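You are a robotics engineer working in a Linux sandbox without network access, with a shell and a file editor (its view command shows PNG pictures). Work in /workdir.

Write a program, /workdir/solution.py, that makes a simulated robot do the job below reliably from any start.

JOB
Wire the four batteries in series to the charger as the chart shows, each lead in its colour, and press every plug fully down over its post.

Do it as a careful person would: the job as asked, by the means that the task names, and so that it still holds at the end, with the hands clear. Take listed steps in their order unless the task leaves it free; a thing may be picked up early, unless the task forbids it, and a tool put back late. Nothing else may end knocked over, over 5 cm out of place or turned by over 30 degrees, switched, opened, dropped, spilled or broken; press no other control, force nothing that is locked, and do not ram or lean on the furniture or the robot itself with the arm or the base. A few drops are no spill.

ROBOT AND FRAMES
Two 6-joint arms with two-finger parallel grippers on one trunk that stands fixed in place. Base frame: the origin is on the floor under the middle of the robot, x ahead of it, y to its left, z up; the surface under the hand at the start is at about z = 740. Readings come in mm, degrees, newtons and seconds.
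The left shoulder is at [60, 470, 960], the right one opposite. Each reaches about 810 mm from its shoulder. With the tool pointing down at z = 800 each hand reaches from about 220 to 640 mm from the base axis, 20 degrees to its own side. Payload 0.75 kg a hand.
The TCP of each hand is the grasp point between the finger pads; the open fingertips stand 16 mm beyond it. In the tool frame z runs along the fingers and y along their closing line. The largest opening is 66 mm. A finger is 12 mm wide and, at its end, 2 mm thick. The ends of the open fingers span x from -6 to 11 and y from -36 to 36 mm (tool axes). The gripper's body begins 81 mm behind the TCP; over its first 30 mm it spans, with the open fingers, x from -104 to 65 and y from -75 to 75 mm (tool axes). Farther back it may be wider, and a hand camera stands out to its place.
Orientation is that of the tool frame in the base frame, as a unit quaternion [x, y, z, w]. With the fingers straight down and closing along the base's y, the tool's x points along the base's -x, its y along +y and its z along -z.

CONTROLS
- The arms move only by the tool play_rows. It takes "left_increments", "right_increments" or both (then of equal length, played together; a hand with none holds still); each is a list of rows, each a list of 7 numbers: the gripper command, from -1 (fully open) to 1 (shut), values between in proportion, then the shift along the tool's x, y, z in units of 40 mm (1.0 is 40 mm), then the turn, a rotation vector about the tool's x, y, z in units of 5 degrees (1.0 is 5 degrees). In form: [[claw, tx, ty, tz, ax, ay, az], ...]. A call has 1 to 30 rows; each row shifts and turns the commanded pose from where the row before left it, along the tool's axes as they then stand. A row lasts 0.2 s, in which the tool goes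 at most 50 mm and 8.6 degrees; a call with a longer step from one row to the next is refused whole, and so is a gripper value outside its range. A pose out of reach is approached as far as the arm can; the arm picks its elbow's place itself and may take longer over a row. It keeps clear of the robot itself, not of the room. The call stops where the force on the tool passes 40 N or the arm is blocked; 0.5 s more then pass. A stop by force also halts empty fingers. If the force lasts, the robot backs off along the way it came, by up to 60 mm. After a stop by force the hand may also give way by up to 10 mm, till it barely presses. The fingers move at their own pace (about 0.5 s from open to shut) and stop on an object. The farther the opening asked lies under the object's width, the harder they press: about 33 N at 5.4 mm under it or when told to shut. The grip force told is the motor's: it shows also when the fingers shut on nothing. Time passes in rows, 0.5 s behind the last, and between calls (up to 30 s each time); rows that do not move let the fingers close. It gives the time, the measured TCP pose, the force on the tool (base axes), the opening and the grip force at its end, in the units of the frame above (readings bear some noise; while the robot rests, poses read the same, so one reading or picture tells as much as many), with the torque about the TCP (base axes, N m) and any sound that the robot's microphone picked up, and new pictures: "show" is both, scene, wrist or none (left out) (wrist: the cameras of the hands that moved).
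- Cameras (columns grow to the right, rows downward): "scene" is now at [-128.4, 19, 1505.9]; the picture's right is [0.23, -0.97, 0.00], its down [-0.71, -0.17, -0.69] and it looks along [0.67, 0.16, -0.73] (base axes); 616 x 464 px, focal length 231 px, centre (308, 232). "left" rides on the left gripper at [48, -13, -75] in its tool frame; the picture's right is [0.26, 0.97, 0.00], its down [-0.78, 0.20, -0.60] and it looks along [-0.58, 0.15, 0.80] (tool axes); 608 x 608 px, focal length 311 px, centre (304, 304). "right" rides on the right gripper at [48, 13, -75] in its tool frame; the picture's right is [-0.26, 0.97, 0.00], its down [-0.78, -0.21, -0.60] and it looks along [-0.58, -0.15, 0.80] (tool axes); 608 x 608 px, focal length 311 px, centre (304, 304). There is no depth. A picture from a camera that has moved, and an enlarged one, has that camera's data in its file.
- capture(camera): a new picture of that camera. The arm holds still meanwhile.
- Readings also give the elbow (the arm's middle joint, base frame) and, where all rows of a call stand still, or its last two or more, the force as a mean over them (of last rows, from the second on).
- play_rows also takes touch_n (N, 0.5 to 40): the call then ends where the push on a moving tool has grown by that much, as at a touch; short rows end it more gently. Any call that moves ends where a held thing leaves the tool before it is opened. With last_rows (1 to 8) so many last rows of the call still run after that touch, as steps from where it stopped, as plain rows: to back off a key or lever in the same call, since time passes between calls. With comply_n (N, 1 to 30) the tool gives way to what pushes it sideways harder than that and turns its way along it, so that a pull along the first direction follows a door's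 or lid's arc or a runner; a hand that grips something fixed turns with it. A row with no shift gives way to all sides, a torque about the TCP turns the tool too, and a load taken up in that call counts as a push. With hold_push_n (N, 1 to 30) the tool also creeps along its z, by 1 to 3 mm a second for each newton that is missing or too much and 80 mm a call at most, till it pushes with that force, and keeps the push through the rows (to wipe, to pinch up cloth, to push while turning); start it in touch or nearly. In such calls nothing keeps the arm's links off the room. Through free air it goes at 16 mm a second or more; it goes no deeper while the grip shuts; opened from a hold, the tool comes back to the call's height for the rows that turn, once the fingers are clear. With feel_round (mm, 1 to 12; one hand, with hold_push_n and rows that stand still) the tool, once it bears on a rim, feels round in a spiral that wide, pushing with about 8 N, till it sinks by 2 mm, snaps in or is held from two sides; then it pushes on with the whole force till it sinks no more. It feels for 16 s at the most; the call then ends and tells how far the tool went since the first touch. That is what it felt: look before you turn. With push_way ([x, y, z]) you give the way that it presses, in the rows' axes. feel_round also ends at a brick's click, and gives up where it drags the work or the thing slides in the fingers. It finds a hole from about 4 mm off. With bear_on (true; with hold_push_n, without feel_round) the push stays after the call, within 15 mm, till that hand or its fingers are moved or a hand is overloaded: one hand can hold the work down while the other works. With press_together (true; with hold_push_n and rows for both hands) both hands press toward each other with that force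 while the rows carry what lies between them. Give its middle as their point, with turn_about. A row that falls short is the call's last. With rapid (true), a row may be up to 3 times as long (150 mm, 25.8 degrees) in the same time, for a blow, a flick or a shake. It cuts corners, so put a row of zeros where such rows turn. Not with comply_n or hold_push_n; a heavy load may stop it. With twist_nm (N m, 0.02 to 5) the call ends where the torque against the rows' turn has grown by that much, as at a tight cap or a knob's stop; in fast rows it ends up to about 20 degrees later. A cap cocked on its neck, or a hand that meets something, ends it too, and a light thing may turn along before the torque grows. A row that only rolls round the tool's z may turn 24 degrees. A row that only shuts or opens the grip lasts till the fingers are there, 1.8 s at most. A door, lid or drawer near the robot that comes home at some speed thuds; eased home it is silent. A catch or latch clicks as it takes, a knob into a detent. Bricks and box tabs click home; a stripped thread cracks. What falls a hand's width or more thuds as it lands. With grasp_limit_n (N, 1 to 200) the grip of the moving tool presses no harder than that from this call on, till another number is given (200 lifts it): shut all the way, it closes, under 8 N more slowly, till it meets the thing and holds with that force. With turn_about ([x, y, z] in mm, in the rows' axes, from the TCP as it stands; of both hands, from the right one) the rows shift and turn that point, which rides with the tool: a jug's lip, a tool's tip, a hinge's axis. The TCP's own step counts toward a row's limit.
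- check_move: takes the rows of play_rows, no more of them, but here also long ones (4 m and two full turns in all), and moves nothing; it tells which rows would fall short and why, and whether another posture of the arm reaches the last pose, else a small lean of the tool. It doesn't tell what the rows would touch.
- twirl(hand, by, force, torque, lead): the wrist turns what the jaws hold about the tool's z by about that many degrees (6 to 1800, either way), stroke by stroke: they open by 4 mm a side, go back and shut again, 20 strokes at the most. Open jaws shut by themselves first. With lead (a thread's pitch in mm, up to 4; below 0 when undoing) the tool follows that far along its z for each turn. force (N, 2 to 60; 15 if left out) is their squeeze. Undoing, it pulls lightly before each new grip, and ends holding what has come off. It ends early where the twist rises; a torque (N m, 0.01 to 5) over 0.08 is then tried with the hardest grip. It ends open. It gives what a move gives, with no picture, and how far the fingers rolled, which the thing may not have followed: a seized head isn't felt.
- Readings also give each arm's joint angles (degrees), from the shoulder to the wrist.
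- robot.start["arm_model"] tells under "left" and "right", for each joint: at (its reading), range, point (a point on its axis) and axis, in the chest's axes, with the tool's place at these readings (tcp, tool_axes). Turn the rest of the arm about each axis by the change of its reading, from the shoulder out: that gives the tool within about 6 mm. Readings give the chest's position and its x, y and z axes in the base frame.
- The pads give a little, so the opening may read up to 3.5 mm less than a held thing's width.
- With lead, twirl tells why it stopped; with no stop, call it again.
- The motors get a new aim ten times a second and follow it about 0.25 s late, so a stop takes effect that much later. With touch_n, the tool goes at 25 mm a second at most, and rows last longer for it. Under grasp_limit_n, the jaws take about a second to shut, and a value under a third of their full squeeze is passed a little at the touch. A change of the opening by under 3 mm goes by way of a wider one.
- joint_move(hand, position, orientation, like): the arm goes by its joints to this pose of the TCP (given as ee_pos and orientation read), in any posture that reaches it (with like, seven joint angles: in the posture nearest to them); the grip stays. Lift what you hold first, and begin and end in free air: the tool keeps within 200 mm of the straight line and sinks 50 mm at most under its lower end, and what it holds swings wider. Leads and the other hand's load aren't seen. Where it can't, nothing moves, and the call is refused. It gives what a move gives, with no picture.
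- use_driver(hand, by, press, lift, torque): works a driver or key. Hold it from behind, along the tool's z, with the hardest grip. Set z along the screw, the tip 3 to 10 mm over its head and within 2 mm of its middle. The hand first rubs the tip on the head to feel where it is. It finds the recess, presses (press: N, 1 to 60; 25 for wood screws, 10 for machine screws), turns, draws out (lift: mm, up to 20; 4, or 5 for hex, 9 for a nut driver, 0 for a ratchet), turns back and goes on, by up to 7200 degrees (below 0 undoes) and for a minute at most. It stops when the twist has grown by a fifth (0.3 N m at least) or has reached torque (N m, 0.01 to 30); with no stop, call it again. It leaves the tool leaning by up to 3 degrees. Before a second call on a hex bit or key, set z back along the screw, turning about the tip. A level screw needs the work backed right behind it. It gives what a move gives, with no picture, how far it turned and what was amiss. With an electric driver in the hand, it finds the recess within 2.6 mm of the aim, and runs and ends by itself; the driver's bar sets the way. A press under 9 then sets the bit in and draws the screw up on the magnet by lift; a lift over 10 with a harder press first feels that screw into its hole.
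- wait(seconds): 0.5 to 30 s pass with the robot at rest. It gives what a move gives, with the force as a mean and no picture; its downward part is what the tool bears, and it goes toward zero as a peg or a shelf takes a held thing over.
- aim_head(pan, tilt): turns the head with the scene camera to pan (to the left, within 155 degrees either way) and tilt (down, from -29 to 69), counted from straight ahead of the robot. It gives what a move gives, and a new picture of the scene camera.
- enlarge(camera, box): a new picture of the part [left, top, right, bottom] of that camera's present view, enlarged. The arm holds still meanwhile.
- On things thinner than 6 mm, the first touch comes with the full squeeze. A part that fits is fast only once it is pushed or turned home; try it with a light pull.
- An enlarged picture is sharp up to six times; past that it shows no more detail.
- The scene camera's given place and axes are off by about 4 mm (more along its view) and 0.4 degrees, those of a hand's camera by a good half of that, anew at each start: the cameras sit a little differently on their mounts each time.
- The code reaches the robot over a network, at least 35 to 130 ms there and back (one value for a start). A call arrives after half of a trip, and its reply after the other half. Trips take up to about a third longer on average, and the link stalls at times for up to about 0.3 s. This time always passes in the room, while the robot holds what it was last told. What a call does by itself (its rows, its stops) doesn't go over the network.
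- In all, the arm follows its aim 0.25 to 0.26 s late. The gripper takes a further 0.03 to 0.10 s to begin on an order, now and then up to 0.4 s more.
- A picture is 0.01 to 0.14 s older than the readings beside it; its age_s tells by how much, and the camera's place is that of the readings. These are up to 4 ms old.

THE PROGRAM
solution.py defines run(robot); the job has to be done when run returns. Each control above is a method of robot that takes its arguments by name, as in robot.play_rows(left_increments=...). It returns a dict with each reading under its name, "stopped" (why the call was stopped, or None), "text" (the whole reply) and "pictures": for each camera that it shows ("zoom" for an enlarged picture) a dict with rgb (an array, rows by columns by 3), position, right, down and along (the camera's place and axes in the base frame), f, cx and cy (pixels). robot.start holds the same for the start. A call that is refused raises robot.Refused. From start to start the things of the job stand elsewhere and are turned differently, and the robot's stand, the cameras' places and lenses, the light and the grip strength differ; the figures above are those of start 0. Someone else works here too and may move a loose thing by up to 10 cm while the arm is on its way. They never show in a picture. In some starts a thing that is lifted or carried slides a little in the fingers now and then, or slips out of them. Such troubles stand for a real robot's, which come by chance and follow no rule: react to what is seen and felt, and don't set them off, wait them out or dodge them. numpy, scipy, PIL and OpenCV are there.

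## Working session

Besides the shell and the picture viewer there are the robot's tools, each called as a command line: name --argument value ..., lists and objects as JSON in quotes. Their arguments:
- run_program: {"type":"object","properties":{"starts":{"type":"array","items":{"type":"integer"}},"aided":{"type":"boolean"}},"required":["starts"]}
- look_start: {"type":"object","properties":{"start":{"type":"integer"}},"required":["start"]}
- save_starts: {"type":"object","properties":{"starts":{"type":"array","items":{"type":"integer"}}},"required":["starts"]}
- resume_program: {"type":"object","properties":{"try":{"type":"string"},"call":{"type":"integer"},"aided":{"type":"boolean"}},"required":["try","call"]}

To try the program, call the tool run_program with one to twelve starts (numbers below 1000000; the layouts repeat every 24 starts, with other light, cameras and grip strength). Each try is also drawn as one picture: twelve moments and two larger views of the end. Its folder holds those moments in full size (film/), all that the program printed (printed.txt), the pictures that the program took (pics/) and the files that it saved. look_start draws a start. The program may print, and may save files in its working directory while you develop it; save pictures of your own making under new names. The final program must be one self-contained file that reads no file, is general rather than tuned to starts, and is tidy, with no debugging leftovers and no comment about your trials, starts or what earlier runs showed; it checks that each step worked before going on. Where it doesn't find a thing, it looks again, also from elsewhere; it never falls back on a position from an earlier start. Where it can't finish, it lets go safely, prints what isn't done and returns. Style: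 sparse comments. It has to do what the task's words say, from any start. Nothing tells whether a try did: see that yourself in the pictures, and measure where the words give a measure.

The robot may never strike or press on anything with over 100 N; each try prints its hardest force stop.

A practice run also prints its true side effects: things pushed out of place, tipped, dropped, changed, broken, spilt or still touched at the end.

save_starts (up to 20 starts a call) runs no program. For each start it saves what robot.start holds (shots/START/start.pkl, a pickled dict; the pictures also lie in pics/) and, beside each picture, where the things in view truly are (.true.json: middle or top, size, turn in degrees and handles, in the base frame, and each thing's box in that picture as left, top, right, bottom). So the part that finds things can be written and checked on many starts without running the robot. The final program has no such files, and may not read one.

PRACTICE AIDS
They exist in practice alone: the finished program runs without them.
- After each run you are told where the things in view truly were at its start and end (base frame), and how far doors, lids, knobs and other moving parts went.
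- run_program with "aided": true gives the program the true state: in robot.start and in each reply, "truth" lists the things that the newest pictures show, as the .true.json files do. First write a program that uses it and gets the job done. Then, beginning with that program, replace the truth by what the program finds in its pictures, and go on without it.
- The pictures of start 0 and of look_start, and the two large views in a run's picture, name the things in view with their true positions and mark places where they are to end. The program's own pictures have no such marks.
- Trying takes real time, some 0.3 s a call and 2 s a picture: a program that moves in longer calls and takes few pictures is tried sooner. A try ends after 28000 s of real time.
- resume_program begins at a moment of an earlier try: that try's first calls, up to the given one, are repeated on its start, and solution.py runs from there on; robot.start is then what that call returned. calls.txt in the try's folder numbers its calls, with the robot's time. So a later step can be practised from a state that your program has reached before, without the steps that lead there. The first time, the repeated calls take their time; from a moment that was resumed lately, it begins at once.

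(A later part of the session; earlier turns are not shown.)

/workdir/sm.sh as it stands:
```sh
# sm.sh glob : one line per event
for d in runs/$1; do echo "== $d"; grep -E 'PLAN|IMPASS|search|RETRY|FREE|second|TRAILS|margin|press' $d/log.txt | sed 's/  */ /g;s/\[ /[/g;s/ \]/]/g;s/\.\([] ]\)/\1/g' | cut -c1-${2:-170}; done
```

```bash
cd /workdir; cp solution.py ok_034.py; cat dry.txt; sh sm.sh '034*' 200
```

```text
0 10 rC- 5 | r4- 4 | r3- 5 | r4+ 6 | r2- 7 | r3+ 5 | l1- 5 | l2+ 2 | lC+ 5 | l1+ 5
1 10 rC- 4 | r4- 5 | r3- 5 | r4+ 6 | r2- 7 | r3+ 4 | l1- 5 | l2+ 4 | lC+ 5 | l1+ 3
2 10 rC- 4 | r4- 8 | r3- 5 | r4+ 6 | l2- 7 | r3+ 4 | l1- 5 | l2+ 3 | lC+ 5 | l1+ 5
3 10 rC- 5 | r4- 6 | r3- 5 | r4+ 5 | l2- 6 | r3+ 4 | l1- 5 | l2+ 5 | lC+ 5 | l1+ 5
4 10 rC- 5 | r4- 7 | r3- 4 | r4+ 5 | l2- 6 | r3+ 4 | l1- 5 | l2+ 2 | lC+ 5 | l1+ 6
5 10 r4- 5 | rC- 6 | r3- 4 | r4+ 6 | l2- 7 | r3+ 3 | l1- 5 | l2+ 5 | lC+ 5 | l1+ 6
6 10 rC- 3 | r4- 5 | r3- 4 | r4+ 5 | l2- 7 | r3+ 4 | l1- 5 | l2+ 3 | lC+ 6 | l1+ 6
7 10 rC- 4 | r4- 6 | r3- 5 | r4+ 3 | l2- 7 | r3+ 9 | l1- 7 | l2+ 5 | lC+ 5 | l1+ 4
8 10 rC- 3 | r4- 11 | r3- 5 | r4+ 8 | r2- 5 | r3+ 5 | l1- 6 | l2+ 5 | lC+ 5 | l1+ 6
9 10 rC- 3 | r4- 7 | r3- 4 | r4+ 6 | r2- 7 | r3+ 4 | l1- 5 | l2+ 5 | lC+ 5 | l1+ 6
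10 10 rC- 4 | r4- 4 | r3- 6 | r4+ 6 | r2- 6 | r3+ 6 | l1- 6 | l2+ 3 | lC+ 5 | l1+ 5
11 10 rC- 4 | r4- 5 | r3- 5 | r4+ 6 | l2- 6 | r3+ 6 | l1- 6 | l2+ 4 | lC+ 6 | l1+ 5
12 10 rC- 5 | r4- 7 | r3- 4 | r4+ 3 | r2- 7 | r3+ 4 | l1- 5 | l2+ 3 | lC+ 6 | l1+ 6
13 10 rC- 3 | r4- 6 | r3- 4 | r4+ 5 | r2- 7 | r3+ 4 | l1- 6 | l2+ 3 | lC+ 5 | l1+ 6
14 10 rC- 5 | r4- 15 | r3- 7 | r3- 8RELAY | r3- 8RELAY | r3- 8RELAY | r3- 8RELAY | r3- 8RELAY | r3- 8RELAY | r3- 8RELAY | r3- 8RELAY | r3- 8RELAY | r3- 8RELAY | r3- 8RELAY
15 10 r4- 6 | rC- 6 | r3- 4 | r4+ 6 | l2- 7 | r3+ 3 | l1- 6 | l2+ 3 | lC+ 5 | l1+ 5
16 10 rC- 6 | r4- 4 | r3- 4 | r4+ 5 | r2- 7 | r3+ 4 | l1- 5 | l2+ 5 | lC+ 5 | l1+ 5
17 10 rC- 5 | rC- 6RELAY | rC- 6RELAY | rC- 6RELAY | rC- 6RELAY | r4- 9 | r3- 4 | r4+ 5 | l2- 7 | r3+ 9 | l1- 7 | l2+ 5 | lC+ 6 | l1+ 5
18 10 rC- 6 | r4- 3 | r3- 4 | r4+ 6 | l2- 7 | r3+ 5 | l1- 5 | l2+ 5 | lC+ 5 | l1+ 6
19 10 rC- 4 | r4- 4 | r3- 4 | r4+ 6 | l2- 6 | r3+ 4 | l1- 5 | l2+ 6 | lC+ 5 | l1+ 4
20 10 rC- 4 | r4- 10 | r3- 5 | r4+ 6 | l2- 6 | r3+ 4 | l1- 5 | l2+ 5 | lC+ 5 | l1+ 5
21 10 rC- 4 | r4- 5 | r3- 4 | r4+ 6 | l2- 6 | r3+ 4 | l1- 5 | l2+ 4 | lC+ 5 | l1+ 6
22 10 rC- 3 | r4- 3 | r3- 4 | r4+ 5 | l2- 8 | r3+ 4 | l1- 5 | l2+ 5 | lC+ 5 | l1+ 4
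23 10 rC- 3 | r4- 7 | r3- 4 | r4+ 5 | l2- 8 | r3+ 4 | l1- 6 | l2+ 5 | lC+ 5 | l1+ 6
== runs/034_start53
 6 PLAN right black p[316.7 -153.1 755.1] tilt 1 boot -86/0 -> charger - boot 120 lay 165 cost 4.8 grip az -0 tilt 30 [58 56 74 -18 76 155]
 32 press [1.3 -3.4 1] F [10.9 3.3 17.2]
 39 RETRY the right arm stopped: stopped in row 5 (right hand): the force on the tool passed its limit at 43 N (the readings are from after the stop); the commanded pose is now the measured one
 47 FREE charger - D 161 az 158 p[401 -179.4 751] tilt 90 boot 39/41 top rel -29 share 0.73 link 0.87
 47 PLAN right black p[550.3 -241 850] tilt 0 boot 124/0 -> charger - boot 124 cost 0.8 grip az -30 tilt 30 [14 51 62 32 64 -91]
 55 press [-3.2 -0 1] F [-8.5 -4.4 34.9]
 57 TRAILS [-3.2 -0.7 -13.1] [1.5 1.2 -4.7]
 62 FREE charger - D 161 az 158 p[401.1 -179.5 751] tilt 90 boot 39/41 top rel -28 share 0.70 link 0.88
 62 PLAN right black p[401.1 -179.5 751] tilt 90 boot 39/41 -> 4 - boot -60 cost 3.9 grip az 130 tilt 50 [58 58 76 -42 67 -44]
 86 press [-0.5 -0.8 0.2] F [7.1 3.3 22.1]
 92 PLAN right yellow p[379.8 -65 755.1] tilt 1 boot -106/-0 -> 3 - boot -90 lay -135 cost 5.3 grip az 150 tilt 20 [52 49 84 -8 26 17]
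 117 press [0.8 -0.9 0.1] F [-11.2 -10.3 26.3]
 123 FREE 3 - D 164 az -128 p[408 -183.5 751] tilt 90 boot -18/18 top rel 20 share 0.66 link 0.97
 123 PLAN right yellow p[408 -183.5 751] tilt 90 boot -18/18 -> 4 + boot -160 cost 4.9 grip az -110 tilt 50 [24 44 110 94 30 48]
 155 press [-0.5 -1.1 1.3] F [6.5 0.7 29]
 162 PLAN left yellow p[375.2 143.3 755.2] tilt 1 boot -74/0 -> 2 - boot -90 lay -135 cost 7.0 grip az -10 tilt 35 [-35 43 105 -78 25 117]
 188 press [0.7 2.5 -0.6] F [8.4 -6.5 19.1]
 195 FREE 2 - D 171 az -126 p[407.8 -97.7 751] tilt 90 boot -3/63 top rel 33 share 0.61 link 0.97
 195 PLAN right yellow p[407.8 -97.7 751] tilt 90 boot -3/63 -> 3 + boot 170 cost 3.6 grip az -150 tilt 50 [34 50 95 79 30 59]
 218 press [-1.6 0.3 0.4] F [6.7 7.5 22.1]
 224 PLAN left yellow p[331.4 267.3 755.1] tilt 0 boot -74/0 -> 1 - boot -180 lay -135 cost 5.6 grip az 170 tilt 30 [-46 47 93 18 65 -156]
 251 press [0.6 1.2 -0] F [-3 3.7 26.6]
 257 FREE 1 - D 148 az -145 p[385.7 52.4 751] tilt 90 boot 87/17 top rel -37 share 0.69 link 0.96
 257 PLAN left yellow p[385.7 52.4 751] tilt 90 boot 87/17 -> 2 + boot -170 cost 4.2 grip az 110 tilt 50 [-65 54 85 64 37 61]
 286 press [-0.5 -0 0.2] F [-10.1 5.8 28.7]
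 292 PLAN left red p[466.3 415.7 755.5] tilt 3 boot -103/-2 -> charger + boot -130 lay -175 cost 5.7 grip az 10 tilt 25 [4 45 95 -35 46 120]
 317 press [0.5 2 0.4] F [-12 3 23.8]
 324 FREE charger + D 157 az -165 p[397.4 189.1 751] tilt 90 boot -21/9 top rel 55 share 0.72 link 0.91
 324 PLAN left red p[397.4 189.1 751] tilt 90 boot -21/9 -> 1 + boot 120 cost 7.1 grip az -100 tilt 50 [-55 64 64 30 79 41]
 333 RETRY the rack is not in sight
 342 FREE charger + D 159 az -165 p[396.6 186.7 751] tilt 90 boot -26/56 top rel 49 share 0.77 link 0.96
 342 PLAN left red p[396.6 186.7 751] tilt 90 boot -26/56 -> 1 + boot 170 cost 6.2 grip az -150 tilt 50 [-54 63 66 31 78 46]
 350 RETRY the rack is not in sight
 359 FREE charger + D 147 az -161 p[410.2 182.3 751] tilt 90 boot 126/88 top rel 20 share 0.72 link 0.96
 359 PLAN left red p[410.2 182.3 751] tilt 90 boot 126/88 -> 1 + boot 120 cost 2.3 grip az 180 tilt 50 [-56 54 85 48 56 48]
 386 press [-0.1 0.7 0.3] F [4.7 -1.4 27.5]
```

```bash
cd /workdir; ls; wc -l vis.py dev.py model.py see.py kin.py arm.py plan.py job.py solution.py; cat mk.sh; cat dev.py
```

```text
a.txt
arm.py
arm_v1.py
arm_v2.py
b.txt
ba.pkl
ba.py
ba2.py
ba3.pkl
ba3.py
base.py
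dbg.py
dev.py
dry.txt
ed.py
exp.py
exp2.py
exp3.py
expA.py
expB.py
expC.py
expD.py
expE.py
job.py
job_v1.py
job_v2.py
kin.py
last.py
lay.py
lg.sh
lib.py
lib2.py
log.txt
mk.sh
model.py
mont.py
ok_033.py
ok_034.py
pics
pk.py
plan.py
plan_v1.py
plan_v2.py
probe.py
runs
see.py
see_v2.py
shots
sm.sh
solution.py
st.py
start0
survey.py
t1.py
t10.py
t11.py
t12.py
t13.py
t14.py
t15.py
t16.py
t17.py
t18.py
t19.py
t2.py
t20.py
t21.py
t22.py
t3.py
t4.py
t5.py
t6.py
t7.py
t8.py
t9.py
u.py
vis.py
viz
   283 vis.py
    40 dev.py
    67 model.py
   273 see.py
    51 kin.py
   281 arm.py
   324 plan.py
   387 job.py
  1706 solution.py
  3412 total
cat vis.py dev.py model.py see.py kin.py arm.py plan.py job.py > solution.py

DEBUG = 1
MOST_STEPS = 26
MOST_TROUBLES = 7
TROUBLES = []
def note(e):
    import traceback
    TROUBLES.append(e); log('RETRY', e if isinstance(e, Retry) else 'BUG ' + traceback.format_exc())
RESUME = None
import time, pickle, io, gzip
np.set_printoptions(precision=1, suppress=True, linewidth=220)
LOG = open('log.txt', 'w')
CALLS = [0]
def log(*a):
    print('%4d' % CALLS[0], *a, file=LOG, flush=True)
def desc(T): return 'p%s tilt %.0f boot %.0f/%.0f' % (T[:3, 3], angle(T[:3, 2], UP), heading(T[:3, 0]), 90 - angle(T[:3, 0], UP))
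class Counting:
    def __init__(self, robot): self.r = robot; self.start = robot.start; self.Refused = robot.Refused
    def __getattr__(self, name):
        def call(**k):
            out = getattr(self.r, name)(**k); CALLS[0] += 1
            return out
        return call
_view_init = View.__init__
def _init(self, pic): _view_init(self, pic); self._pic = pic
def _get(self): return {k: v for k, v in self.__dict__.items() if k not in ('rgb', 'map')}
def _set(self, s): _view_init(self, s['_pic']); self.__dict__.update(s)
View.__init__, View.__getstate__, View.__setstate__ = _init, _get, _set
def checkpoint(tag, *state):
    class P(pickle.Pickler):
        def persistent_id(self, o):
            if isinstance(o, Counting): return 'robot'
            if isinstance(o, type) and globals().get(o.__name__) is o and o.__module__ == View.__module__: return o.__name__
            if o is state[0].planner.tables: return 'tables'
    with open('ck_%04d_%s.pkl' % (CALLS[0], tag), 'wb') as f: P(f).dump((CALLS[0], state))
def restore(path, robot):
    class U(pickle.Unpickler):
        def persistent_load(self, name): return robot if name == 'robot' else {} if name == 'tables' else globals()[name]
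    CALLS[0], state = U(open(path, 'rb')).load()
    return state
```

```bash
cd /workdir; cat job.py
```

```text
# ---------------------------------------------------------------- the job

class Job:
    def __init__(self, robot):
        self.robot = robot
        self.arms = [Arm(robot, 'left'), Arm(robot, 'right')]
        self.home = {}  # post -> the plug on it
        self.plugs = []
        self.head = self.levelled = self.rack = self.bench = self.planner = self.plan = None

    def undone(self):
        return [post for _, *posts in CHART for post in posts if not (post in self.home and self.home[post].firm)]

    def next_link(self):
        """The colour and posts of the first lead that is not yet in place, and its plug that is, if any."""
        for colour, *posts in CHART:
            plugs = [self.home[post] for post in posts if post in self.home]
            if len(plugs) < 2:
                return colour, posts, plugs[0] if plugs else None

    # ------------------------------------------------------------ looking

    def overview(self):
        """The bench from the head, joined from three enlarged pictures."""
        head = self.head
        far, near = head.project(np.array([[660, 0, TABLE + 140], [250, 0, TABLE]]))
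        top, bottom = int(far[1]), int(near[1])
        width = min(int(np.ceil((bottom - top) * head.w / head.h)), head.w // 3)
        lefts = (head.w - 3 * width) // 2 + width * np.arange(3)
        tiles = [self.robot.enlarge(camera='scene', box=[int(x), top, int(x + width), bottom])['pictures']['zoom']
                 for x in lefts]
        return View({**tiles[0], 'rgb': np.hstack([tile['rgb'] for tile in tiles])})

    def prepare(self):
        """Find the rack, and learn from it where the head's camera and the hands truly are."""
        for pan, tilt in ((0, 50), (0, 44), (10, 54), (-10, 54)):
            self.head = View(self.robot.aim_head(pan=pan, tilt=tilt)['pictures']['scene'])
            view = self.overview()
            seen = find_rack(view)
            if seen is not None:
                break
        else:
            raise Retry('the batteries are not in sight')
        self.rack = turned(heading(seen[:3, 0]), view.on_plane(view.project(seen[:3, 3]), TABLE))
        self.levelled = self.rack @ inv(seen) @ view.T
        for arm in self.arms:
            arm.find_rack(arm.first_view, self.rack, 45)
        self.planner = Planner(self.arms, self.rack)
        return view

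    def survey(self):
        """With the hands out of the way, see that no plug has risen from its post and where the others lie."""
        for arm in self.arms:
            arm.park()
        view = self.bench = self.overview() if self.planner else self.prepare()
        view.T = self.levelled
        for post, plug in list(self.home.items()):
            plug.mate = None
            proud = standing_proud(view, plug)
            if proud is None:
                del self.home[post]
            elif plug.proud is None:
                plug.proud = proud
            elif proud > plug.proud + 2.5:
                plug.firm = False
        open_ends = [self.home[a] if a in self.home else self.home[b] for _, a, b in CHART
                     if (a in self.home) != (b in self.home)]
        loose = []
        for colour in ('red', 'yellow', 'black'):
            missing = sum(post not in self.home for c, *posts in CHART if c == colour for post in posts)
            if missing:
                loose += loose_plugs(view, self.rack, colour, missing)
        pair_up(view, loose + open_ends)
        self.plugs = list(self.home.values()) + loose
        self.planner.update(self.plugs)
        log('survey', *('%s%s%.2f/%.0f%s' % (p.colour[0], p.at[:2].round().astype(int), p.share, angle(p.pose[:3, 2], UP), '~%.1f' % p.link if p.mate else '?') for p in loose))
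        for p in loose:  #dev
            if p.mate and p.mate.post: log('  FREE', p.mate.post, 'D %.0f az %.0f' % (norm((p.at - p.mate.at)[:2]), heading(p.at - p.mate.at)), desc(p.pose), 'top rel %.0f' % wrap(heading(p.pose[:3, 2]) - heading(p.at - p.anchor)), 'share %.2f link %.2f' % (p.share, p.link))

    def search(self):
        """If the head does not see the plug that is needed next, look for it with the hands' cameras."""
        colour, _, anchor = self.next_link()
        for arm in self.arms:
            if anchor.mate if anchor else any(p.colour == colour and not p.post for p in self.plugs):
                return
            arm.travel(arm.lookout, look=True)
            view = arm.look()
            arm.find_rack(view, self.rack, 45)
            arm.park()
            found = [plug for plug in loose_plugs(view, self.rack, colour, 6)
                     if all(norm(plug.at - p.at) > 30 for p in self.plugs)][:1]
            log('  search', arm.side, *(desc(p.pose) for p in found))
            if anchor:
                pair_up(view, found + [anchor])
            self.plugs += found

    def inspect(self, arm, plug):
        """Look at a plug from above it, and settle which way it lies."""
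        view = arm.look()
        if plug.post:
            return self.bearings(arm, view, plug.post, 45)
        scale = view.scale(plug.at)
        expected = view.project(plug.at)
        allowed = cv2.circle(np.zeros_like(view.hidden), tuple(map(int, expected)), int(45 * scale), 1, -1)
        spots = blobs(view, plug.colour, 11 * scale, allowed)
        if not spots:
            raise Retry(f'the {plug.colour} plug is no longer where it was')
        spot = min(spots, key=lambda uv: norm(uv - expected))
        centre = view.eye + view.ray(spot) * norm(plug.at - view.eye)
        plug.sights = plug.sights[:1] + plug.sights[1:][-1:] + [(view, centre)]
        poses, share = fit_plug(*zip(*plug.sights), plug.colour, plug.anchor)
        log('  inspect %.2f' % share, desc(poses[-1]), 'off', poses[-1][:3, 3] - plug.at)
        if share < 0.35 or norm(poses[-1][:3, 3] - plug.at) > 28:
            raise Retry(f'the {plug.colour} plug is no longer where it was')
        plug.pose[:3, :3] = poses[-1][:3, :3]
        plug.pose[2, 3] = resting_height(plug.pose)
        arm.shift(plug.at - poses[-1][:3, 3])

    def bearings(self, arm, view, post, span):
        view.hidden |= view.mask(*(apply(p.pose, PLUG) for p in self.home.values()), grow=2)
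        if not any(arm.find_rack(view, self.rack, s, (*POSTS[post], TOP)) for s in (span, 60)):
            raise Retry('the rack is not in sight')

    def see_held(self, arm, view, colour):
        """Follow the plug in the fingers, where it may have slid or turned."""
        parts, last = plug_parts(colour), arm.hand @ arm.held
        (seen,), ((hits, n),) = fit([view], parts, [last], (2, 5), (12, 8, 5, 3, 2, 2), joined=True)
        if hits < 0.62 * n:
            starts = [align(view, parts, arm.hand @ turned(0, back=a) @ arm.held, 40) for a in (-30, -15, 0, 15, 30)]
            fits = [fit([view], parts, [last], (5, 15), (12, 8, 5, 3, 2, 2), starts=[T], joined=True) for T in starts]
            (seen,), ((hits, n),) = max(fits, key=lambda found: found[1][0] @ [1, -0.62])
        held = inv(arm.hand) @ seen
        log('  held', held[:3, 3], held[:3, 2] * 57.3, '%.0f/%.0f' % (hits, n))
        if hits >= 0.62 * n:
            arm.held = held
        view.hidden |= view.mask(*(apply(arm.hand @ arm.held, P) for P in (PLUG, BOOT)), grow=2)

    def sight(self, plan, span=0):
        """The held plug in the frame of its seat, as the hand's camera sees the two."""
        arm = plan.arm
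        view = arm.look()
        self.see_held(arm, view, plan.plug.colour)
        self.bearings(arm, view, plan.post, span)
        D = inv(frame(p=plan.goal[:3, 3])) @ arm.hand @ arm.held
        log('  foot', apply(D, (0, 0, -15)) + [0, 0, 15], 'lean', D[:2, 2] * 57.3, 'F', arm.force)
        return D

    # ------------------------------------------------------------ choosing

    def above(self, plug):
        """The loose leads that lie on this plug's lead."""
        return [p for p in self.plugs if p.mate and not p.post and not p.mate.post and p not in (plug, plug.mate)
                and lies_under(self.bench, plug, p)]

    def close_link(self, anchor, other):
        """Bring the free plug to the other post; failing that, stand it up or lay the whole lead anew."""
        planner = self.planner
        if anchor.mate:
            plan = planner.second(anchor.mate, other)
            if plan.cost > 11:
                stand = planner.stand(anchor.mate, other)
                log('  second %.1f stand %.1f' % (plan.cost, stand.cost))
                if stand.cost < min(plan.cost + 2, 20):
                    return stand
            if plan.cost < 17:
                return plan
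        return planner.first(anchor, anchor.post, other)

    def open_link(self, colour, posts):
        """Bring a lead's first plug to a post; failing that, lay that lead or one lying on it elsewhere."""
        planner = self.planner
        ends = [p for p in self.plugs if p.colour == colour and not p.post]
        free = [p for p in ends if p.mate and not self.above(p)]
        orders = [(a, b) for a, b in (posts, posts[::-1]) if POSTS[a][0] <= 0]
        # A plug whose mate is not seen goes first, for that may lie on the batteries.
        for group in ([p for p in ends if not p.mate], free):
            plans = [planner.first(p, *order) for p in group for order in orders]
            for plan in plans:
                if colour == 'yellow' and plan.plug.mate:  # leads are used up from the right, as the posts are
                    plan.cost += (plan.plug.at[1] + plan.plug.mate.at[1]) / 300
            plan = cheapest(plans)
            if plan.cost > 24:
                plan = cheapest(planner.aside(p, planner.post(posts[0]) * [0.72, 0.7, 1]) for p in group)
            if plan.cost < np.inf:
                return plan
        return cheapest(planner.aside(p, (p.at + p.mate.at) / 2) for end in ends if end.mate for p in self.above(end))

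    def choose(self):
        for plug in self.home.values():
            if not plug.firm:
                return self.planner.again(plug)
        colour, posts, anchor = self.next_link()
        for _ in range(5):
            plan = self.close_link(anchor, posts[posts[0] == anchor.post]) if anchor else self.open_link(colour, posts)
            if plan.cost == np.inf:
                break
            if self.planner.passable(plan):
                return plan
            log('  IMPASSABLE', plan.arm.side, plan.post, '%.1f' % plan.cost)
            self.planner.shun(plan)
        raise Retry(f'no way to take a {colour} lead')

    # ------------------------------------------------------------ handling

    def approach(self):
        """Go above the next plug and look, till the look bears the plan out."""
        plan = self.choose()
        for _ in range(5):
            self.plan, arm, plug = plan, plan.arm, plan.plug
            log('PLAN', arm.side, plug.colour, desc(plug.pose), '->', plan.post or plan.goal[:3, 3], 'boot %.0f' % yaw(plan.goal), '' if plan.landing is None else 'lay %.0f' % heading(plan.landing - plan.goal[:3, 3]), 'cost %.1f' % plan.cost, 'grip az %.0f tilt %.0f' % (heading(-plan.grip[:3, 0]), np.degrees(np.arcsin(-plan.grip[2, 0]))), arm.joints(plug.pose @ plan.grip).round())
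            for other in self.arms:
                if other is not arm:
                    other.park()
            arm.claw = OPEN_CLAW
            arm.travel(arm.within_reach(hovering(plug.pose @ plan.grip, 70)), look=True)
            before = plug.pose.copy()
            self.inspect(arm, plug)
            if gap(before, plug.pose)[1] > 5:
                plan = self.choose()
            if plan.arm is arm and plan.plug is plug and gap(arm.hand, plug.pose @ plan.grip)[1] < 22:
                return plan
        raise Retry(f'no good view of the {plug.colour} plug')

    def pick(self, plan):
        arm, plug = plan.arm, plan.plug
        parts = plug_parts(plug.colour)
        for height in (28, 0, 0, 0, 0):
            arm.move(hovering(plug.pose @ plan.grip, height), step=10, look=True)
            view = arm.look()
            if plug.post:
                self.bearings(arm, view, plug.post, 20)
            else:
                (seen,), ((hits, n),) = fit([view], parts, [plug.pose], (6, 3), (14, 10, 8, 5, 3, 2, 2),
                                            starts=[align(view, parts, plug.pose, 25)], joined=True)
                if hits < 0.35 * n:
                    raise Retry(f'lost sight of the {plug.colour} plug')
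                arm.shift(plug.at - seen[:3, 3])
                plug.pose[:3, :3] = seen[:3, :3]
            miss = (inv(plug.pose @ plan.grip) @ arm.hand)[:3, 3]
            log('  near', height, plug.post or '%.0f/%.0f' % (hits, n), desc(plug.pose), 'miss', miss)
            if not height and norm(miss * [1, 0.5, 1]) < 3:
                break
        arm.grip(1)
        log('  width', arm.width)
        if not 17 < arm.width < 25:
            raise Retry(f'the fingers missed the {plug.colour} plug')
        arm.held = inv(arm.hand) @ plug.pose
        arm.held[:3, :3] = swing(arm.held[:3, 2], arm.held[:3, 2] * [1, 0, 1]) @ arm.held[:3, :3]
        arm.held[1, 3] = 0
        arm.trail = [arm.hand]

    def lift(self, plan):
        arm, plug = plan.arm, plan.plug
        if plug.post:
            del self.home[plug.post]
            plug.post, plug.firm = None, False
            arm.move(shifted(arm.hand, UP * 8), step=2, push=-10)
        arm.move(shifted(arm.hand, UP * 35), step=8, look=True)
        self.see_held(arm, arm.look(), plug.colour)

    def mount(self, plan):
        """Lower the held plug over the tip of its post."""
        arm = plan.arm

        def lower(height, aim, span=0):
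            if arm.margin(plan.goal @ inv(arm.held)) < 0.5:
                self.planner.adapt(plan)
            arm.move(shifted(plan.goal, (*aim, height)) @ inv(arm.held), step=6, look=True)
            return apply(self.sight(plan, span), (0, 0, -15)) - (*aim, -15)

        self.sight(plan, 45)
        for aim in [(0, 0)] * 3 + [(2.5, 0), (-2.5, 0), (0, 2.5), (0, -2.5)]:
            lower(31, aim, 25)
            lower(24, aim)
            if norm(lower(18.5, aim)[:2]) < 2.5 and lower(7, aim)[2] < 11.5:
                return
        raise Retry(f'the {plan.plug.colour} plug does not go onto {plan.post}')

    def insert(self, plan):
        """Push the held plug down its post as far as the fingers' friction allows."""
        arm, plug = plan.arm, plan.plug
        plug.pose, plug.post = turned(yaw(arm.hand @ arm.held), plan.goal[:3, 3]), plan.post
        self.home[plan.post] = plug
        arm.sink((plan.goal @ inv(arm.held))[:3, :3], arm.held[:3, 3], plug.at, (2, 4, 6, 8, 10), 1.0)
        arm.let_go(NARROW_CLAW)

    def see_posted(self, arm, plug):
        """The pose of a plug on its post, which may lean and stand proud."""
        view = arm.look()
        hidden = view.hidden.copy()
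        self.bearings(arm, view, plug.post, 20)
        view.hidden = hidden
        seen = on_post(view, plug)
        if seen is None:
            del self.home[plug.post]
            raise Retry(f'the {plug.colour} plug did not stay on {plug.post}')
        return seen

    def press(self, arm, plug):
        """Press on top of a plug with shut fingers, and see and feel that it is fully down."""
        R = arm.hand[:3, :3]
        tip = FINGER[0 if R[2, 0] > 0 else 2] * [1, 0, 1]
        top = plug.at + 15 * UP
        for force in (20, 27):
            arm.move(frame(R, top + 14 * UP - R @ tip), step=10)
            arm.grip(1, look=True)
            seen = self.see_posted(arm, plug)
            arm.move(frame(R, apply(seen, (0, 0, 17)) - R @ tip), step=4)
            arm.sink(R, tip, top, (5, 12, force))
            seen = self.see_posted(arm, plug)
            felt = apply(arm.hand, tip) - top
            log('  press', felt, 'F', arm.force)
            plug.pose, plug.proud = turned(yaw(seen), plug.at), None
            plug.firm = -3 < felt[2] < 2.2 and norm(seen[:3, 3] - plug.at) < 7
            arm.move(arm.hand)
            if plug.firm:
                break
        arm.move(hovering(arm.hand, 30), step=15)
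        if not plug.firm:
            raise Retry(f'the {plug.colour} plug does not go fully down on {plug.post}')
        self.planner.forgive()

    def step(self):
        for arm in self.arms:
            arm.trail = []
        if self.next_link():
            self.search()
        plan = self.plan = self.approach()
        arm, plug = plan.arm, plan.plug
        if plug.post and not plug.firm:
            return self.press(arm, plug)
        self.pick(plan)
        self.lift(plan)
        if plan.post:
            self.planner.adapt(plan)
        arm.move(*plan.route(arm.hand, arm.held), step=22, look=bool(plan.post))
        if plan.post:
            checkpoint('mount', self, plan)
            self.mount(plan)
            self.insert(plan)
            self.press(arm, plug)
        else:
            self.planner.stood += 1
            arm.move(shifted(plan.goal, UP * 8) @ inv(arm.held), step=8)
            arm.move(plan.goal @ inv(arm.held), step=4)
            arm.let_go()
            arm.move(hovering(arm.hand, 40), step=10)

    def recover(self):
        """Put back what is held and get the hands clear, as far as each move allows."""
        plan = self.plan
        if plan:
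            self.planner.shun(plan)
            if plan.post and plan.arm.trail and plan.post not in self.home:
                # The plug may have ended on the post; the next survey tells.
                self.home[plan.post] = Plug(plan.plug.colour, plan.goal, plan.post)
        for arm in self.arms:
            for action in (arm.put_back, arm.withdraw, arm.resume, arm.park):
                try:
                    action()
                except (Retry, self.robot.Refused) as trouble:
                    print('While getting clear:', trouble)


def run(robot):
    robot = Counting(robot)  #dev
    job = Job(robot)
    if RESUME: job = restore(RESUME, robot)[0]  #dev
    for _ in range(MOST_STEPS):
        job.plan = None
        if job.planner: checkpoint('step', job)
        if len(TROUBLES) > MOST_TROUBLES: break  #dev
        try:
            job.survey()
            if not job.undone():
                print('All plugs are down on their posts.')
                return
            checkpoint('plan', job)
            job.step()
        except Exception as trouble:
            print('Starting the step anew:', trouble)
            note(trouble)  #dev
            job.recover()
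    for arm in job.arms:
        arm.park()
    print('Not done: no plug is known to be fully down on', ', '.join(job.undone()))
```

```bash
cd /workdir; cat arm.py kin.py
```

```text
OPEN, OPEN_CLAW, NARROW_CLAW = 46.0, -0.4, -0.05


class Retry(Exception):
    """A step did not work out: let go, look again and plan anew."""


def hovering(hands, height):
    """Hand poses drawn back, half upward and half along the fingers."""
    moved = hands.copy()
    moved[..., :3, 3] += height * unit(UP - hands[..., :3, 2])
    return moved


def straight(start, goals, step):
    path = [start]
    for goal in goals:
        shift, turn = gap(path[-1], goal)
        n = int(max(shift / step, turn / 6.5)) + 1
        path += [between(path[-1], goal, (i + 1) / n) for i in range(n)]


class Arm:
    """One arm. Goals are poses of its fingers in the world as the head camera sees it."""

    def __init__(self, robot, side):
        self.robot, self.side, self.reply = robot, side, robot.start
        chest = frame(np.array(self.reply['chest axes']).T, self.reply['chest position'])
        self.chain = Chain(self.reply['arm_model'][side], chest)
        outward = 1 if side == 'left' else -1
        self.rest = frame(ori(), (380, 560 * outward, 1010))
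        self.lookout = frame(ori(), (310, 200 * outward, 1010))
        self.command = self.reading
        self.claw, self.lost = -1.0, False
        # Offsets of the six joints, of the arm's foot and of the hand's camera; learnt from seeing the rack.
        self.error, self.doubt = np.zeros(12), np.diag([1, 0.4, 0.5, 3.5, 1, 1.5, 5, 5, 3, 1.5, 1.5, 1.5]) ** 2
        self.learnt_at = None
        self.local = np.eye(4)  # what the last look adds to that
        self.tips = frame(p=(2.8, 0, 0.9))  # the fingers as the hand's camera sees them, in the tool's frame
        self.camera = inv(self.reading) @ View(self.reply['pictures'][side]).T
        # How far each joint trails its command when falling and when rising; learnt on the way.
        self.lag = np.array([[-0.15, -1.3, -0.35, -0.3, -0.4, -0.1], [0.15, 0.4, 0.5, 0.3, 0.2, 0.1]])
        self.push = 0.0  # the downward force that the command is set for
        self.held = None  # the pose of a plug in the fingers
        self.trail = []  # the way that it has been carried
        self.find_fingers(self.reply['pictures'][side])
        self.first_view = self.view(self.reply['pictures'][side])

    @property
    def reading(self):
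        return frame(Rot.from_quat(self.reply[self.side + '_orientation']).as_matrix(), self.reply[self.side + '_ee_pos'])

    @property
    def hand(self):
        return self.true(self.reading) @ self.tips

    @property
    def width(self):
        return self.reply[self.side + '_width']

    @property
    def force(self):
        return np.array(self.reply[self.side + '_ft_force'])

    def modelled(self, q, error):
        return frame(p=error[6:9]) @ self.chain.forward(q + error[:6]) @ frame(p=error[9:])

    def true(self, reading):
        return self.local @ self.modelled(self.chain.solve(reading), self.error)

    def flange(self, hands):
        return frame(p=-self.error[6:9]) @ inv(self.local) @ hands @ inv(frame(p=self.error[9:]) @ self.tips)

    def joints(self, hands):
        return self.chain.solve(self.flange(hands)) - self.error[:6]

    def margin(self, hands):
        return self.chain.margin(self.flange(hands), self.error[:6])

    def learn(self, reading, seen):
        """Take in where the tool truly was at a reading, unless that is beyond belief."""
        def miss(error):
            T = self.modelled(q, error)
            return np.append(seen[:3, 3] - T[:3, 3], Rot.from_matrix(seen[:3, :3] @ T[:3, :3].T).as_rotvec(degrees=True))

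        q = self.chain.solve(reading)
        off = miss(self.error)
        H = np.column_stack([off - miss(self.error + d) for d in np.eye(12)])
        surprise = np.linalg.inv(H @ self.doubt @ H.T + np.diag([2, 2, 2, 0.6, 0.6, 0.6]) ** 2)
        log('   CAL', self.side, q.round(), off, '%.0f' % (off @ surprise @ off), self.error)
        if off @ surprise @ off > 120:
            return False
        if self.learnt_at is None or abs(q - self.learnt_at).max() > 8:
            gain = self.doubt @ H.T @ surprise
            self.error, self.doubt, self.learnt_at = self.error + gain @ off, self.doubt - gain @ H @ self.doubt, q
        self.local = seen @ inv(self.modelled(q, self.error))
        return True

    def shift(self, d):
        self.local = shifted(self.local, d)

    def winding(self, hands):
        """How far the hand is turned about the vertical, whole turns of the joints counted."""
        q = self.joints(hands)
        rough = q[..., 0] - q[..., 5]
        return rough + wrap(heading(hands[..., :3, 1]) - 90 - rough)

    def play(self, poses, look=False):
        rows, last = [], self.command
        for T in poses:
            shift, turn = gap(last, T)
            n = int(max(shift / 45, turn / 8)) + 1
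            for S in [between(last, T, (i + 1) / n) for i in range(n)]:
                D = inv(last) @ S
                row = [self.claw, *D[:3, 3] / 40, *Rot.from_matrix(D[:3, :3]).as_rotvec(degrees=True) / 5]
                rows.append([float(x) for x in row])
                last = S
        self.command = last
        for i in range(0, len(rows), 30):
            extra = {'show': 'wrist'} if look and i + 30 >= len(rows) else {}
            self.reply = self.robot.play_rows(**{self.side + '_increments': rows[i:i + 30]}, **extra)
            if self.reply['stopped'] or 'out of reach' in self.reply['text']:
                self.command, self.push, self.lost = self.reading, 0.0, True
                raise Retry(f"the {self.side} arm stopped: {self.reply['stopped'] or 'out of reach'}")
        if self.held is not None and self.width < 12:
            raise Retry('the plug slipped out of the fingers')

    def can_follow(self, path):
        margins = self.margin(path)
        if margins.min() < 0: log('   margin', margins.min(), self.joints(path)[margins.argmin()].round(), '%d/%d' % (margins.argmin(), len(path)))
        return margins.min() > min(margins[0], 0) - 2.5 and abs(np.diff(self.joints(path), axis=0)).max() < 90

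    def move(self, *goals, step=20.0, push=0.0, look=False):
        """Straight lines through the goals, with each joint led by as much as friction and push hold it back."""
        path = straight(self.hand, goals, step)
        if not self.can_follow(path):
            raise Retry(f'the {self.side} arm cannot go that way')
        joints = self.joints(path)
        small = len(goals) == 1 and gap(path[0], path[-1])[0] < 8
        mark = joints[0]
        give = self.chain.give(joints[-1])
        lead = self.chain.solve(self.command) - mark - give * self.push
        poses, run = [], np.zeros(6)
        for q, force in zip(joints[1:], np.linspace(self.push, push, len(joints))[1:]):
            d = q - mark
            want = np.where(d > 0, self.lag[1], self.lag[0])
            if small and not (push or self.push):
                want = np.where(d > 0, np.maximum(want, lead), np.minimum(want, lead))
            lead = lead + (want - lead) * ramp(abs(d), 0.03, 0.15)
            run = np.where(abs(d) > 0.1, np.where(d * run > 0, run + d, d), run)
            mark = np.where(abs(d) > 0.1, q, mark)
            poses.append(self.chain.forward(q + lead + give * force))
        if self.held is not None:
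            self.trail += goals
        pushed, self.push = push or self.push, push
        self.play(poses + poses[-1:], look)
        if pushed or self.lost:
            return
        now = self.chain.solve(self.reading)
        for j in np.nonzero((abs(run) > 2) | (abs(run) > 0.3) & ((now - joints[0]) * run > 0.1))[0]:
            way = int(run[j] > 0)
            self.lag[way, j] += 0.5 * np.clip(q[j] + lead[j] - now[j] - self.lag[way, j], -1, 1)
        if gap(self.hand, path[-1])[0] > 12: log('   TRAILS', self.hand[:3, 3] - path[-1][:3, 3], self.force)

    def sink(self, R, point, target, forces, enough=-np.inf):
        """Bring a point of the hand straight down to a target, pushing with each force in turn."""
        for force in forces:
            height = apply(self.hand, point)[2] - target[2]
            if height < enough:
                break
            self.move(frame(R, target + UP * max(height - 3, 0) - R @ point), step=2, push=force)
            log('   sink', force, apply(self.hand, point) - target, self.force)

    def resume(self):
        """After a stop the robot aims at a pose that is not known: give it a known one."""
        if self.lost:
            T = self.reading
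            self.reply = self.robot.joint_move(hand=self.side, position=T[:3, 3].tolist(),
                                               orientation=Rot.from_matrix(T[:3, :3]).as_quat().tolist(),
                                               like=self.reply[self.side + '_joint angles'])
            self.command, self.lost = T, False

    def sweep(self, start, goal, track=None):
        """Poses along a track from start to goal, with the wrist turning evenly so that it meets no limit."""
        def posed(q):
            return self.local @ self.modelled(q, self.error) @ self.tips

        q0, q1 = self.joints(start), self.joints(goal)
        n = int(max(abs(q1 - q0).max() / 6, gap(start, goal)[0] / 35)) + 2
        free, stiff = [0, 1, 2, 4], np.diag([0.05, 0.05, 0.3, 0.6])
        poses = []
        for t in np.arange(1, n) / n:
            target = track(t) if track else between(start, goal, t)[:3, 3]
            even = q0 + (q1 - q0) * t
            q = even.copy()
            for _ in range(3):
                here = posed(q)[:3, 3]
                J = np.column_stack([posed(q + d)[:3, 3] - here for d in np.eye(6)[free]])
                q[free] += np.linalg.solve(J.T @ J + stiff, J.T @ (target - here) - stiff @ (q - even)[free])
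                q[[2, 4]] = np.clip(q[[2, 4]], np.minimum(even[[2, 4]], (28, 22)), np.maximum(even[[2, 4]], (150, 117)))
            poses.append(self.within_reach(posed(q)))
        return poses + [goal]

    def within_reach(self, T):
        """T, drawn toward the shoulder or away from the trunk as far as need be."""
        if self.margin(T) > 1:
            return T
        ways = unit([(self.chain.shoulder - T[:3, 3]) * [1, 1, 0], UP, (1, 0, 0)])
        tries = np.array([shifted(T, way * d) for d in range(0, 200, 8) for way in ways])
        return tries[np.argmax(self.margin(tries) > 1)]

    def travel(self, goal, look=False):
        """Up, across above everything on the bench, and down to the goal."""
        shift, turn = gap(self.hand, goal)
        if shift < 45 and turn < 25:
            return self.move(goal, look=look)
        self.local = np.eye(4)
        start, end = (self.within_reach(shifted(T, UP * max(TABLE + 215 - T[2, 3], 0))) for T in (self.hand, goal))
        self.move(start, *self.sweep(start, end), goal, goal, step=40, look=look)

    def park(self):
        if gap(self.hand, self.rest)[0] > 50:
            self.travel(self.rest)

    def grip(self, claw, look=False):
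        self.claw = claw
        self.play([self.command] * 4, look)

    def let_go(self, claw=OPEN_CLAW):
        self.held = None
        if self.push:
            self.move(self.hand)
        self.grip(claw)

    def put_back(self):
        """Take a held plug back by the way it came."""
        if self.held is not None and self.width > 12:
            trail, self.held = self.trail, None
            self.move(shifted(self.hand, UP * 25), *(T for T in trail[::-1] if T[2, 3] > TABLE + SEAT + 25), *trail[1::-1])

    def withdraw(self):
        if gap(self.hand, self.rest)[0] > 50:
            self.let_go()
            self.move(self.within_reach(hovering(self.hand, 40)), step=10)

    def view(self, picture):
        view = View(picture)
        view.reading = self.reading
        view.T = self.true(self.reading) @ self.camera
        shapes = fingers(self.width) + fingers(self.width, np.vstack([FINGER[4:], FINGER_ROOT]))
        view.hidden = view.mask(*(apply(self.hand, P) for P in shapes), grow=2)
        return view

    def look(self):
        """The hand camera's view, from the last move if that took a picture."""
        if self.side not in (self.reply.get('pictures') or ()):
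            self.play([self.command], look=True)
        return self.view(self.reply['pictures'][self.side])

    def find_fingers(self, picture):
        view = View(picture)
        view.T = self.camera
        parts = [(P, 'black', None) for P in fingers(self.width)]
        (tips,), score = fit([view], parts, [self.tips], (3, 0.2), (12, 8, 5, 3, 2), view.eye,
                             [align(view, parts, self.tips, 35)])
        log('   tips', self.side, tips[:3, 3], score)
        if score[0, 0] > 0.3 * score[0, 1]:
            self.tips = tips

    def find_rack(self, view, rack, span, pivot=(0, 0, TOP)):
        """Correct the arm's idea of the world by where the rack is seen."""
        start = align(view, RACK, rack, span) if span else rack
        (seen,), score = fit([view], RACK, [rack], (10, 2.5), (14, 10, 8, 5, 3, 2, 2), pivot, [start])
        log('   rack', self.side, apply(seen, pivot) - apply(rack, pivot), Rot.from_matrix(seen[:3, :3] @ rack[:3, :3].T).as_rotvec(degrees=True), score)
        if score[0, 0] < 60 or not self.learn(view.reading, rack @ inv(seen) @ view.T @ inv(self.camera)):
            return False
        view.T = rack @ inv(seen) @ view.T
        return True


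# ---------------------------------------------------------------- the arms

STIFFNESS = np.array([1.3, 4.1, 4.1, 0.65, 1.5, 0.5])  # N m for a degree
TRUNK = (149, 811)  # x and z of the trunk's upper front edge, which the robot keeps these spheres away from
HAND_BALLS = np.array([[x, y * side, z, r] for side in (1, -1) for x, y, z, r in
                       ((0, 35, -11, 50), (0, 27, -80, 78), (-100, 17, -113, 38), (0, 0, -171, 69))])


class Chain:
    """Waist, shoulder, elbow and a ball wrist; angles in degrees."""

    def __init__(self, model, chest):
        points = np.array(model['point'], float)
        self.shoulder = apply(chest, points[1])
        self.upper = norm(points[3] - points[1])
        self.fore = norm(points[5] - points[3])
        self.hand = norm(np.array(model['tcp']) - points[5])

    def forward(self, q):
        upper = Rot.from_euler('ZY', q[:2], degrees=True).as_matrix()
        fore = Rot.from_euler('ZY', [q[0], q[1] + q[2]], degrees=True).as_matrix()
        R = fore @ Rot.from_euler('ZYZ', q[3:], degrees=True).as_matrix()
        return frame(R, self.shoulder + self.upper * upper[:, 2] + self.fore * fore[:, 2] + self.hand * R[:, 2])

    def solve(self, T):
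        w = T[..., :3, 3] - self.hand * T[..., :3, 2] - self.shoulder
        waist = np.arctan2(w[..., 1], w[..., 0])
        d = norm(w)
        elbow = np.arccos(np.clip((d * d - self.upper ** 2 - self.fore ** 2) / (2 * self.upper * self.fore), -1, 1))
        shoulder = np.arccos(w[..., 2] / d) - np.arctan2(self.fore * np.sin(elbow), self.upper + self.fore * np.cos(elbow))
        back = Rot.from_euler('ZY', np.stack([waist, shoulder + elbow], -1).reshape(-1, 2)).inv().as_matrix()
        M = back.reshape(T[..., :3, :3].shape) @ T[..., :3, :3]
        return np.degrees(np.stack([waist, shoulder, elbow, np.arctan2(M[..., 1, 2], M[..., 0, 2]),
                                    np.arccos(np.clip(M[..., 2, 2], -1, 1)), np.arctan2(M[..., 2, 1], -M[..., 2, 0])], -1))

    def give(self, q):
        """Degrees that each joint yields for a newton that the fingertips press down with."""
        heights = np.array([apply(self.forward(q + d), (0, 0, 12))[2] for d in np.eye(7, 6) * 0.1])
        return (heights[6] - heights[:6]) / np.radians(100) / STIFFNESS

    def margin(self, T, offsets):
        """Degrees left to the nearest joint limit, or the like for a stretched arm or a hand near the trunk."""
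        q = self.solve(T) - offsets
        spare = self.upper + self.fore - norm(T[..., :3, 3] - self.hand * T[..., :3, 2] - self.shoulder)
        left = np.minimum(q - [-110, -60, 4, -120, 14, -171], [110, 80, 155, 120, 122, 171] - q)
        left = np.maximum(left, left / [1, 1, 1, 12, 3, 1])  # two of these limits only keep off the straight wrist
        balls = HAND_BALLS[:, :3] @ np.swapaxes(T[..., ::2, :3], -1, -2) + T[..., None, ::2, 3]
        clear = (norm(np.maximum(balls - TRUNK, 0)) - HAND_BALLS[:, 3]).min(-1)
        return np.minimum(np.minimum(left.min(-1), (spare - 8) / 2.5), (clear - 14) / 2)
```

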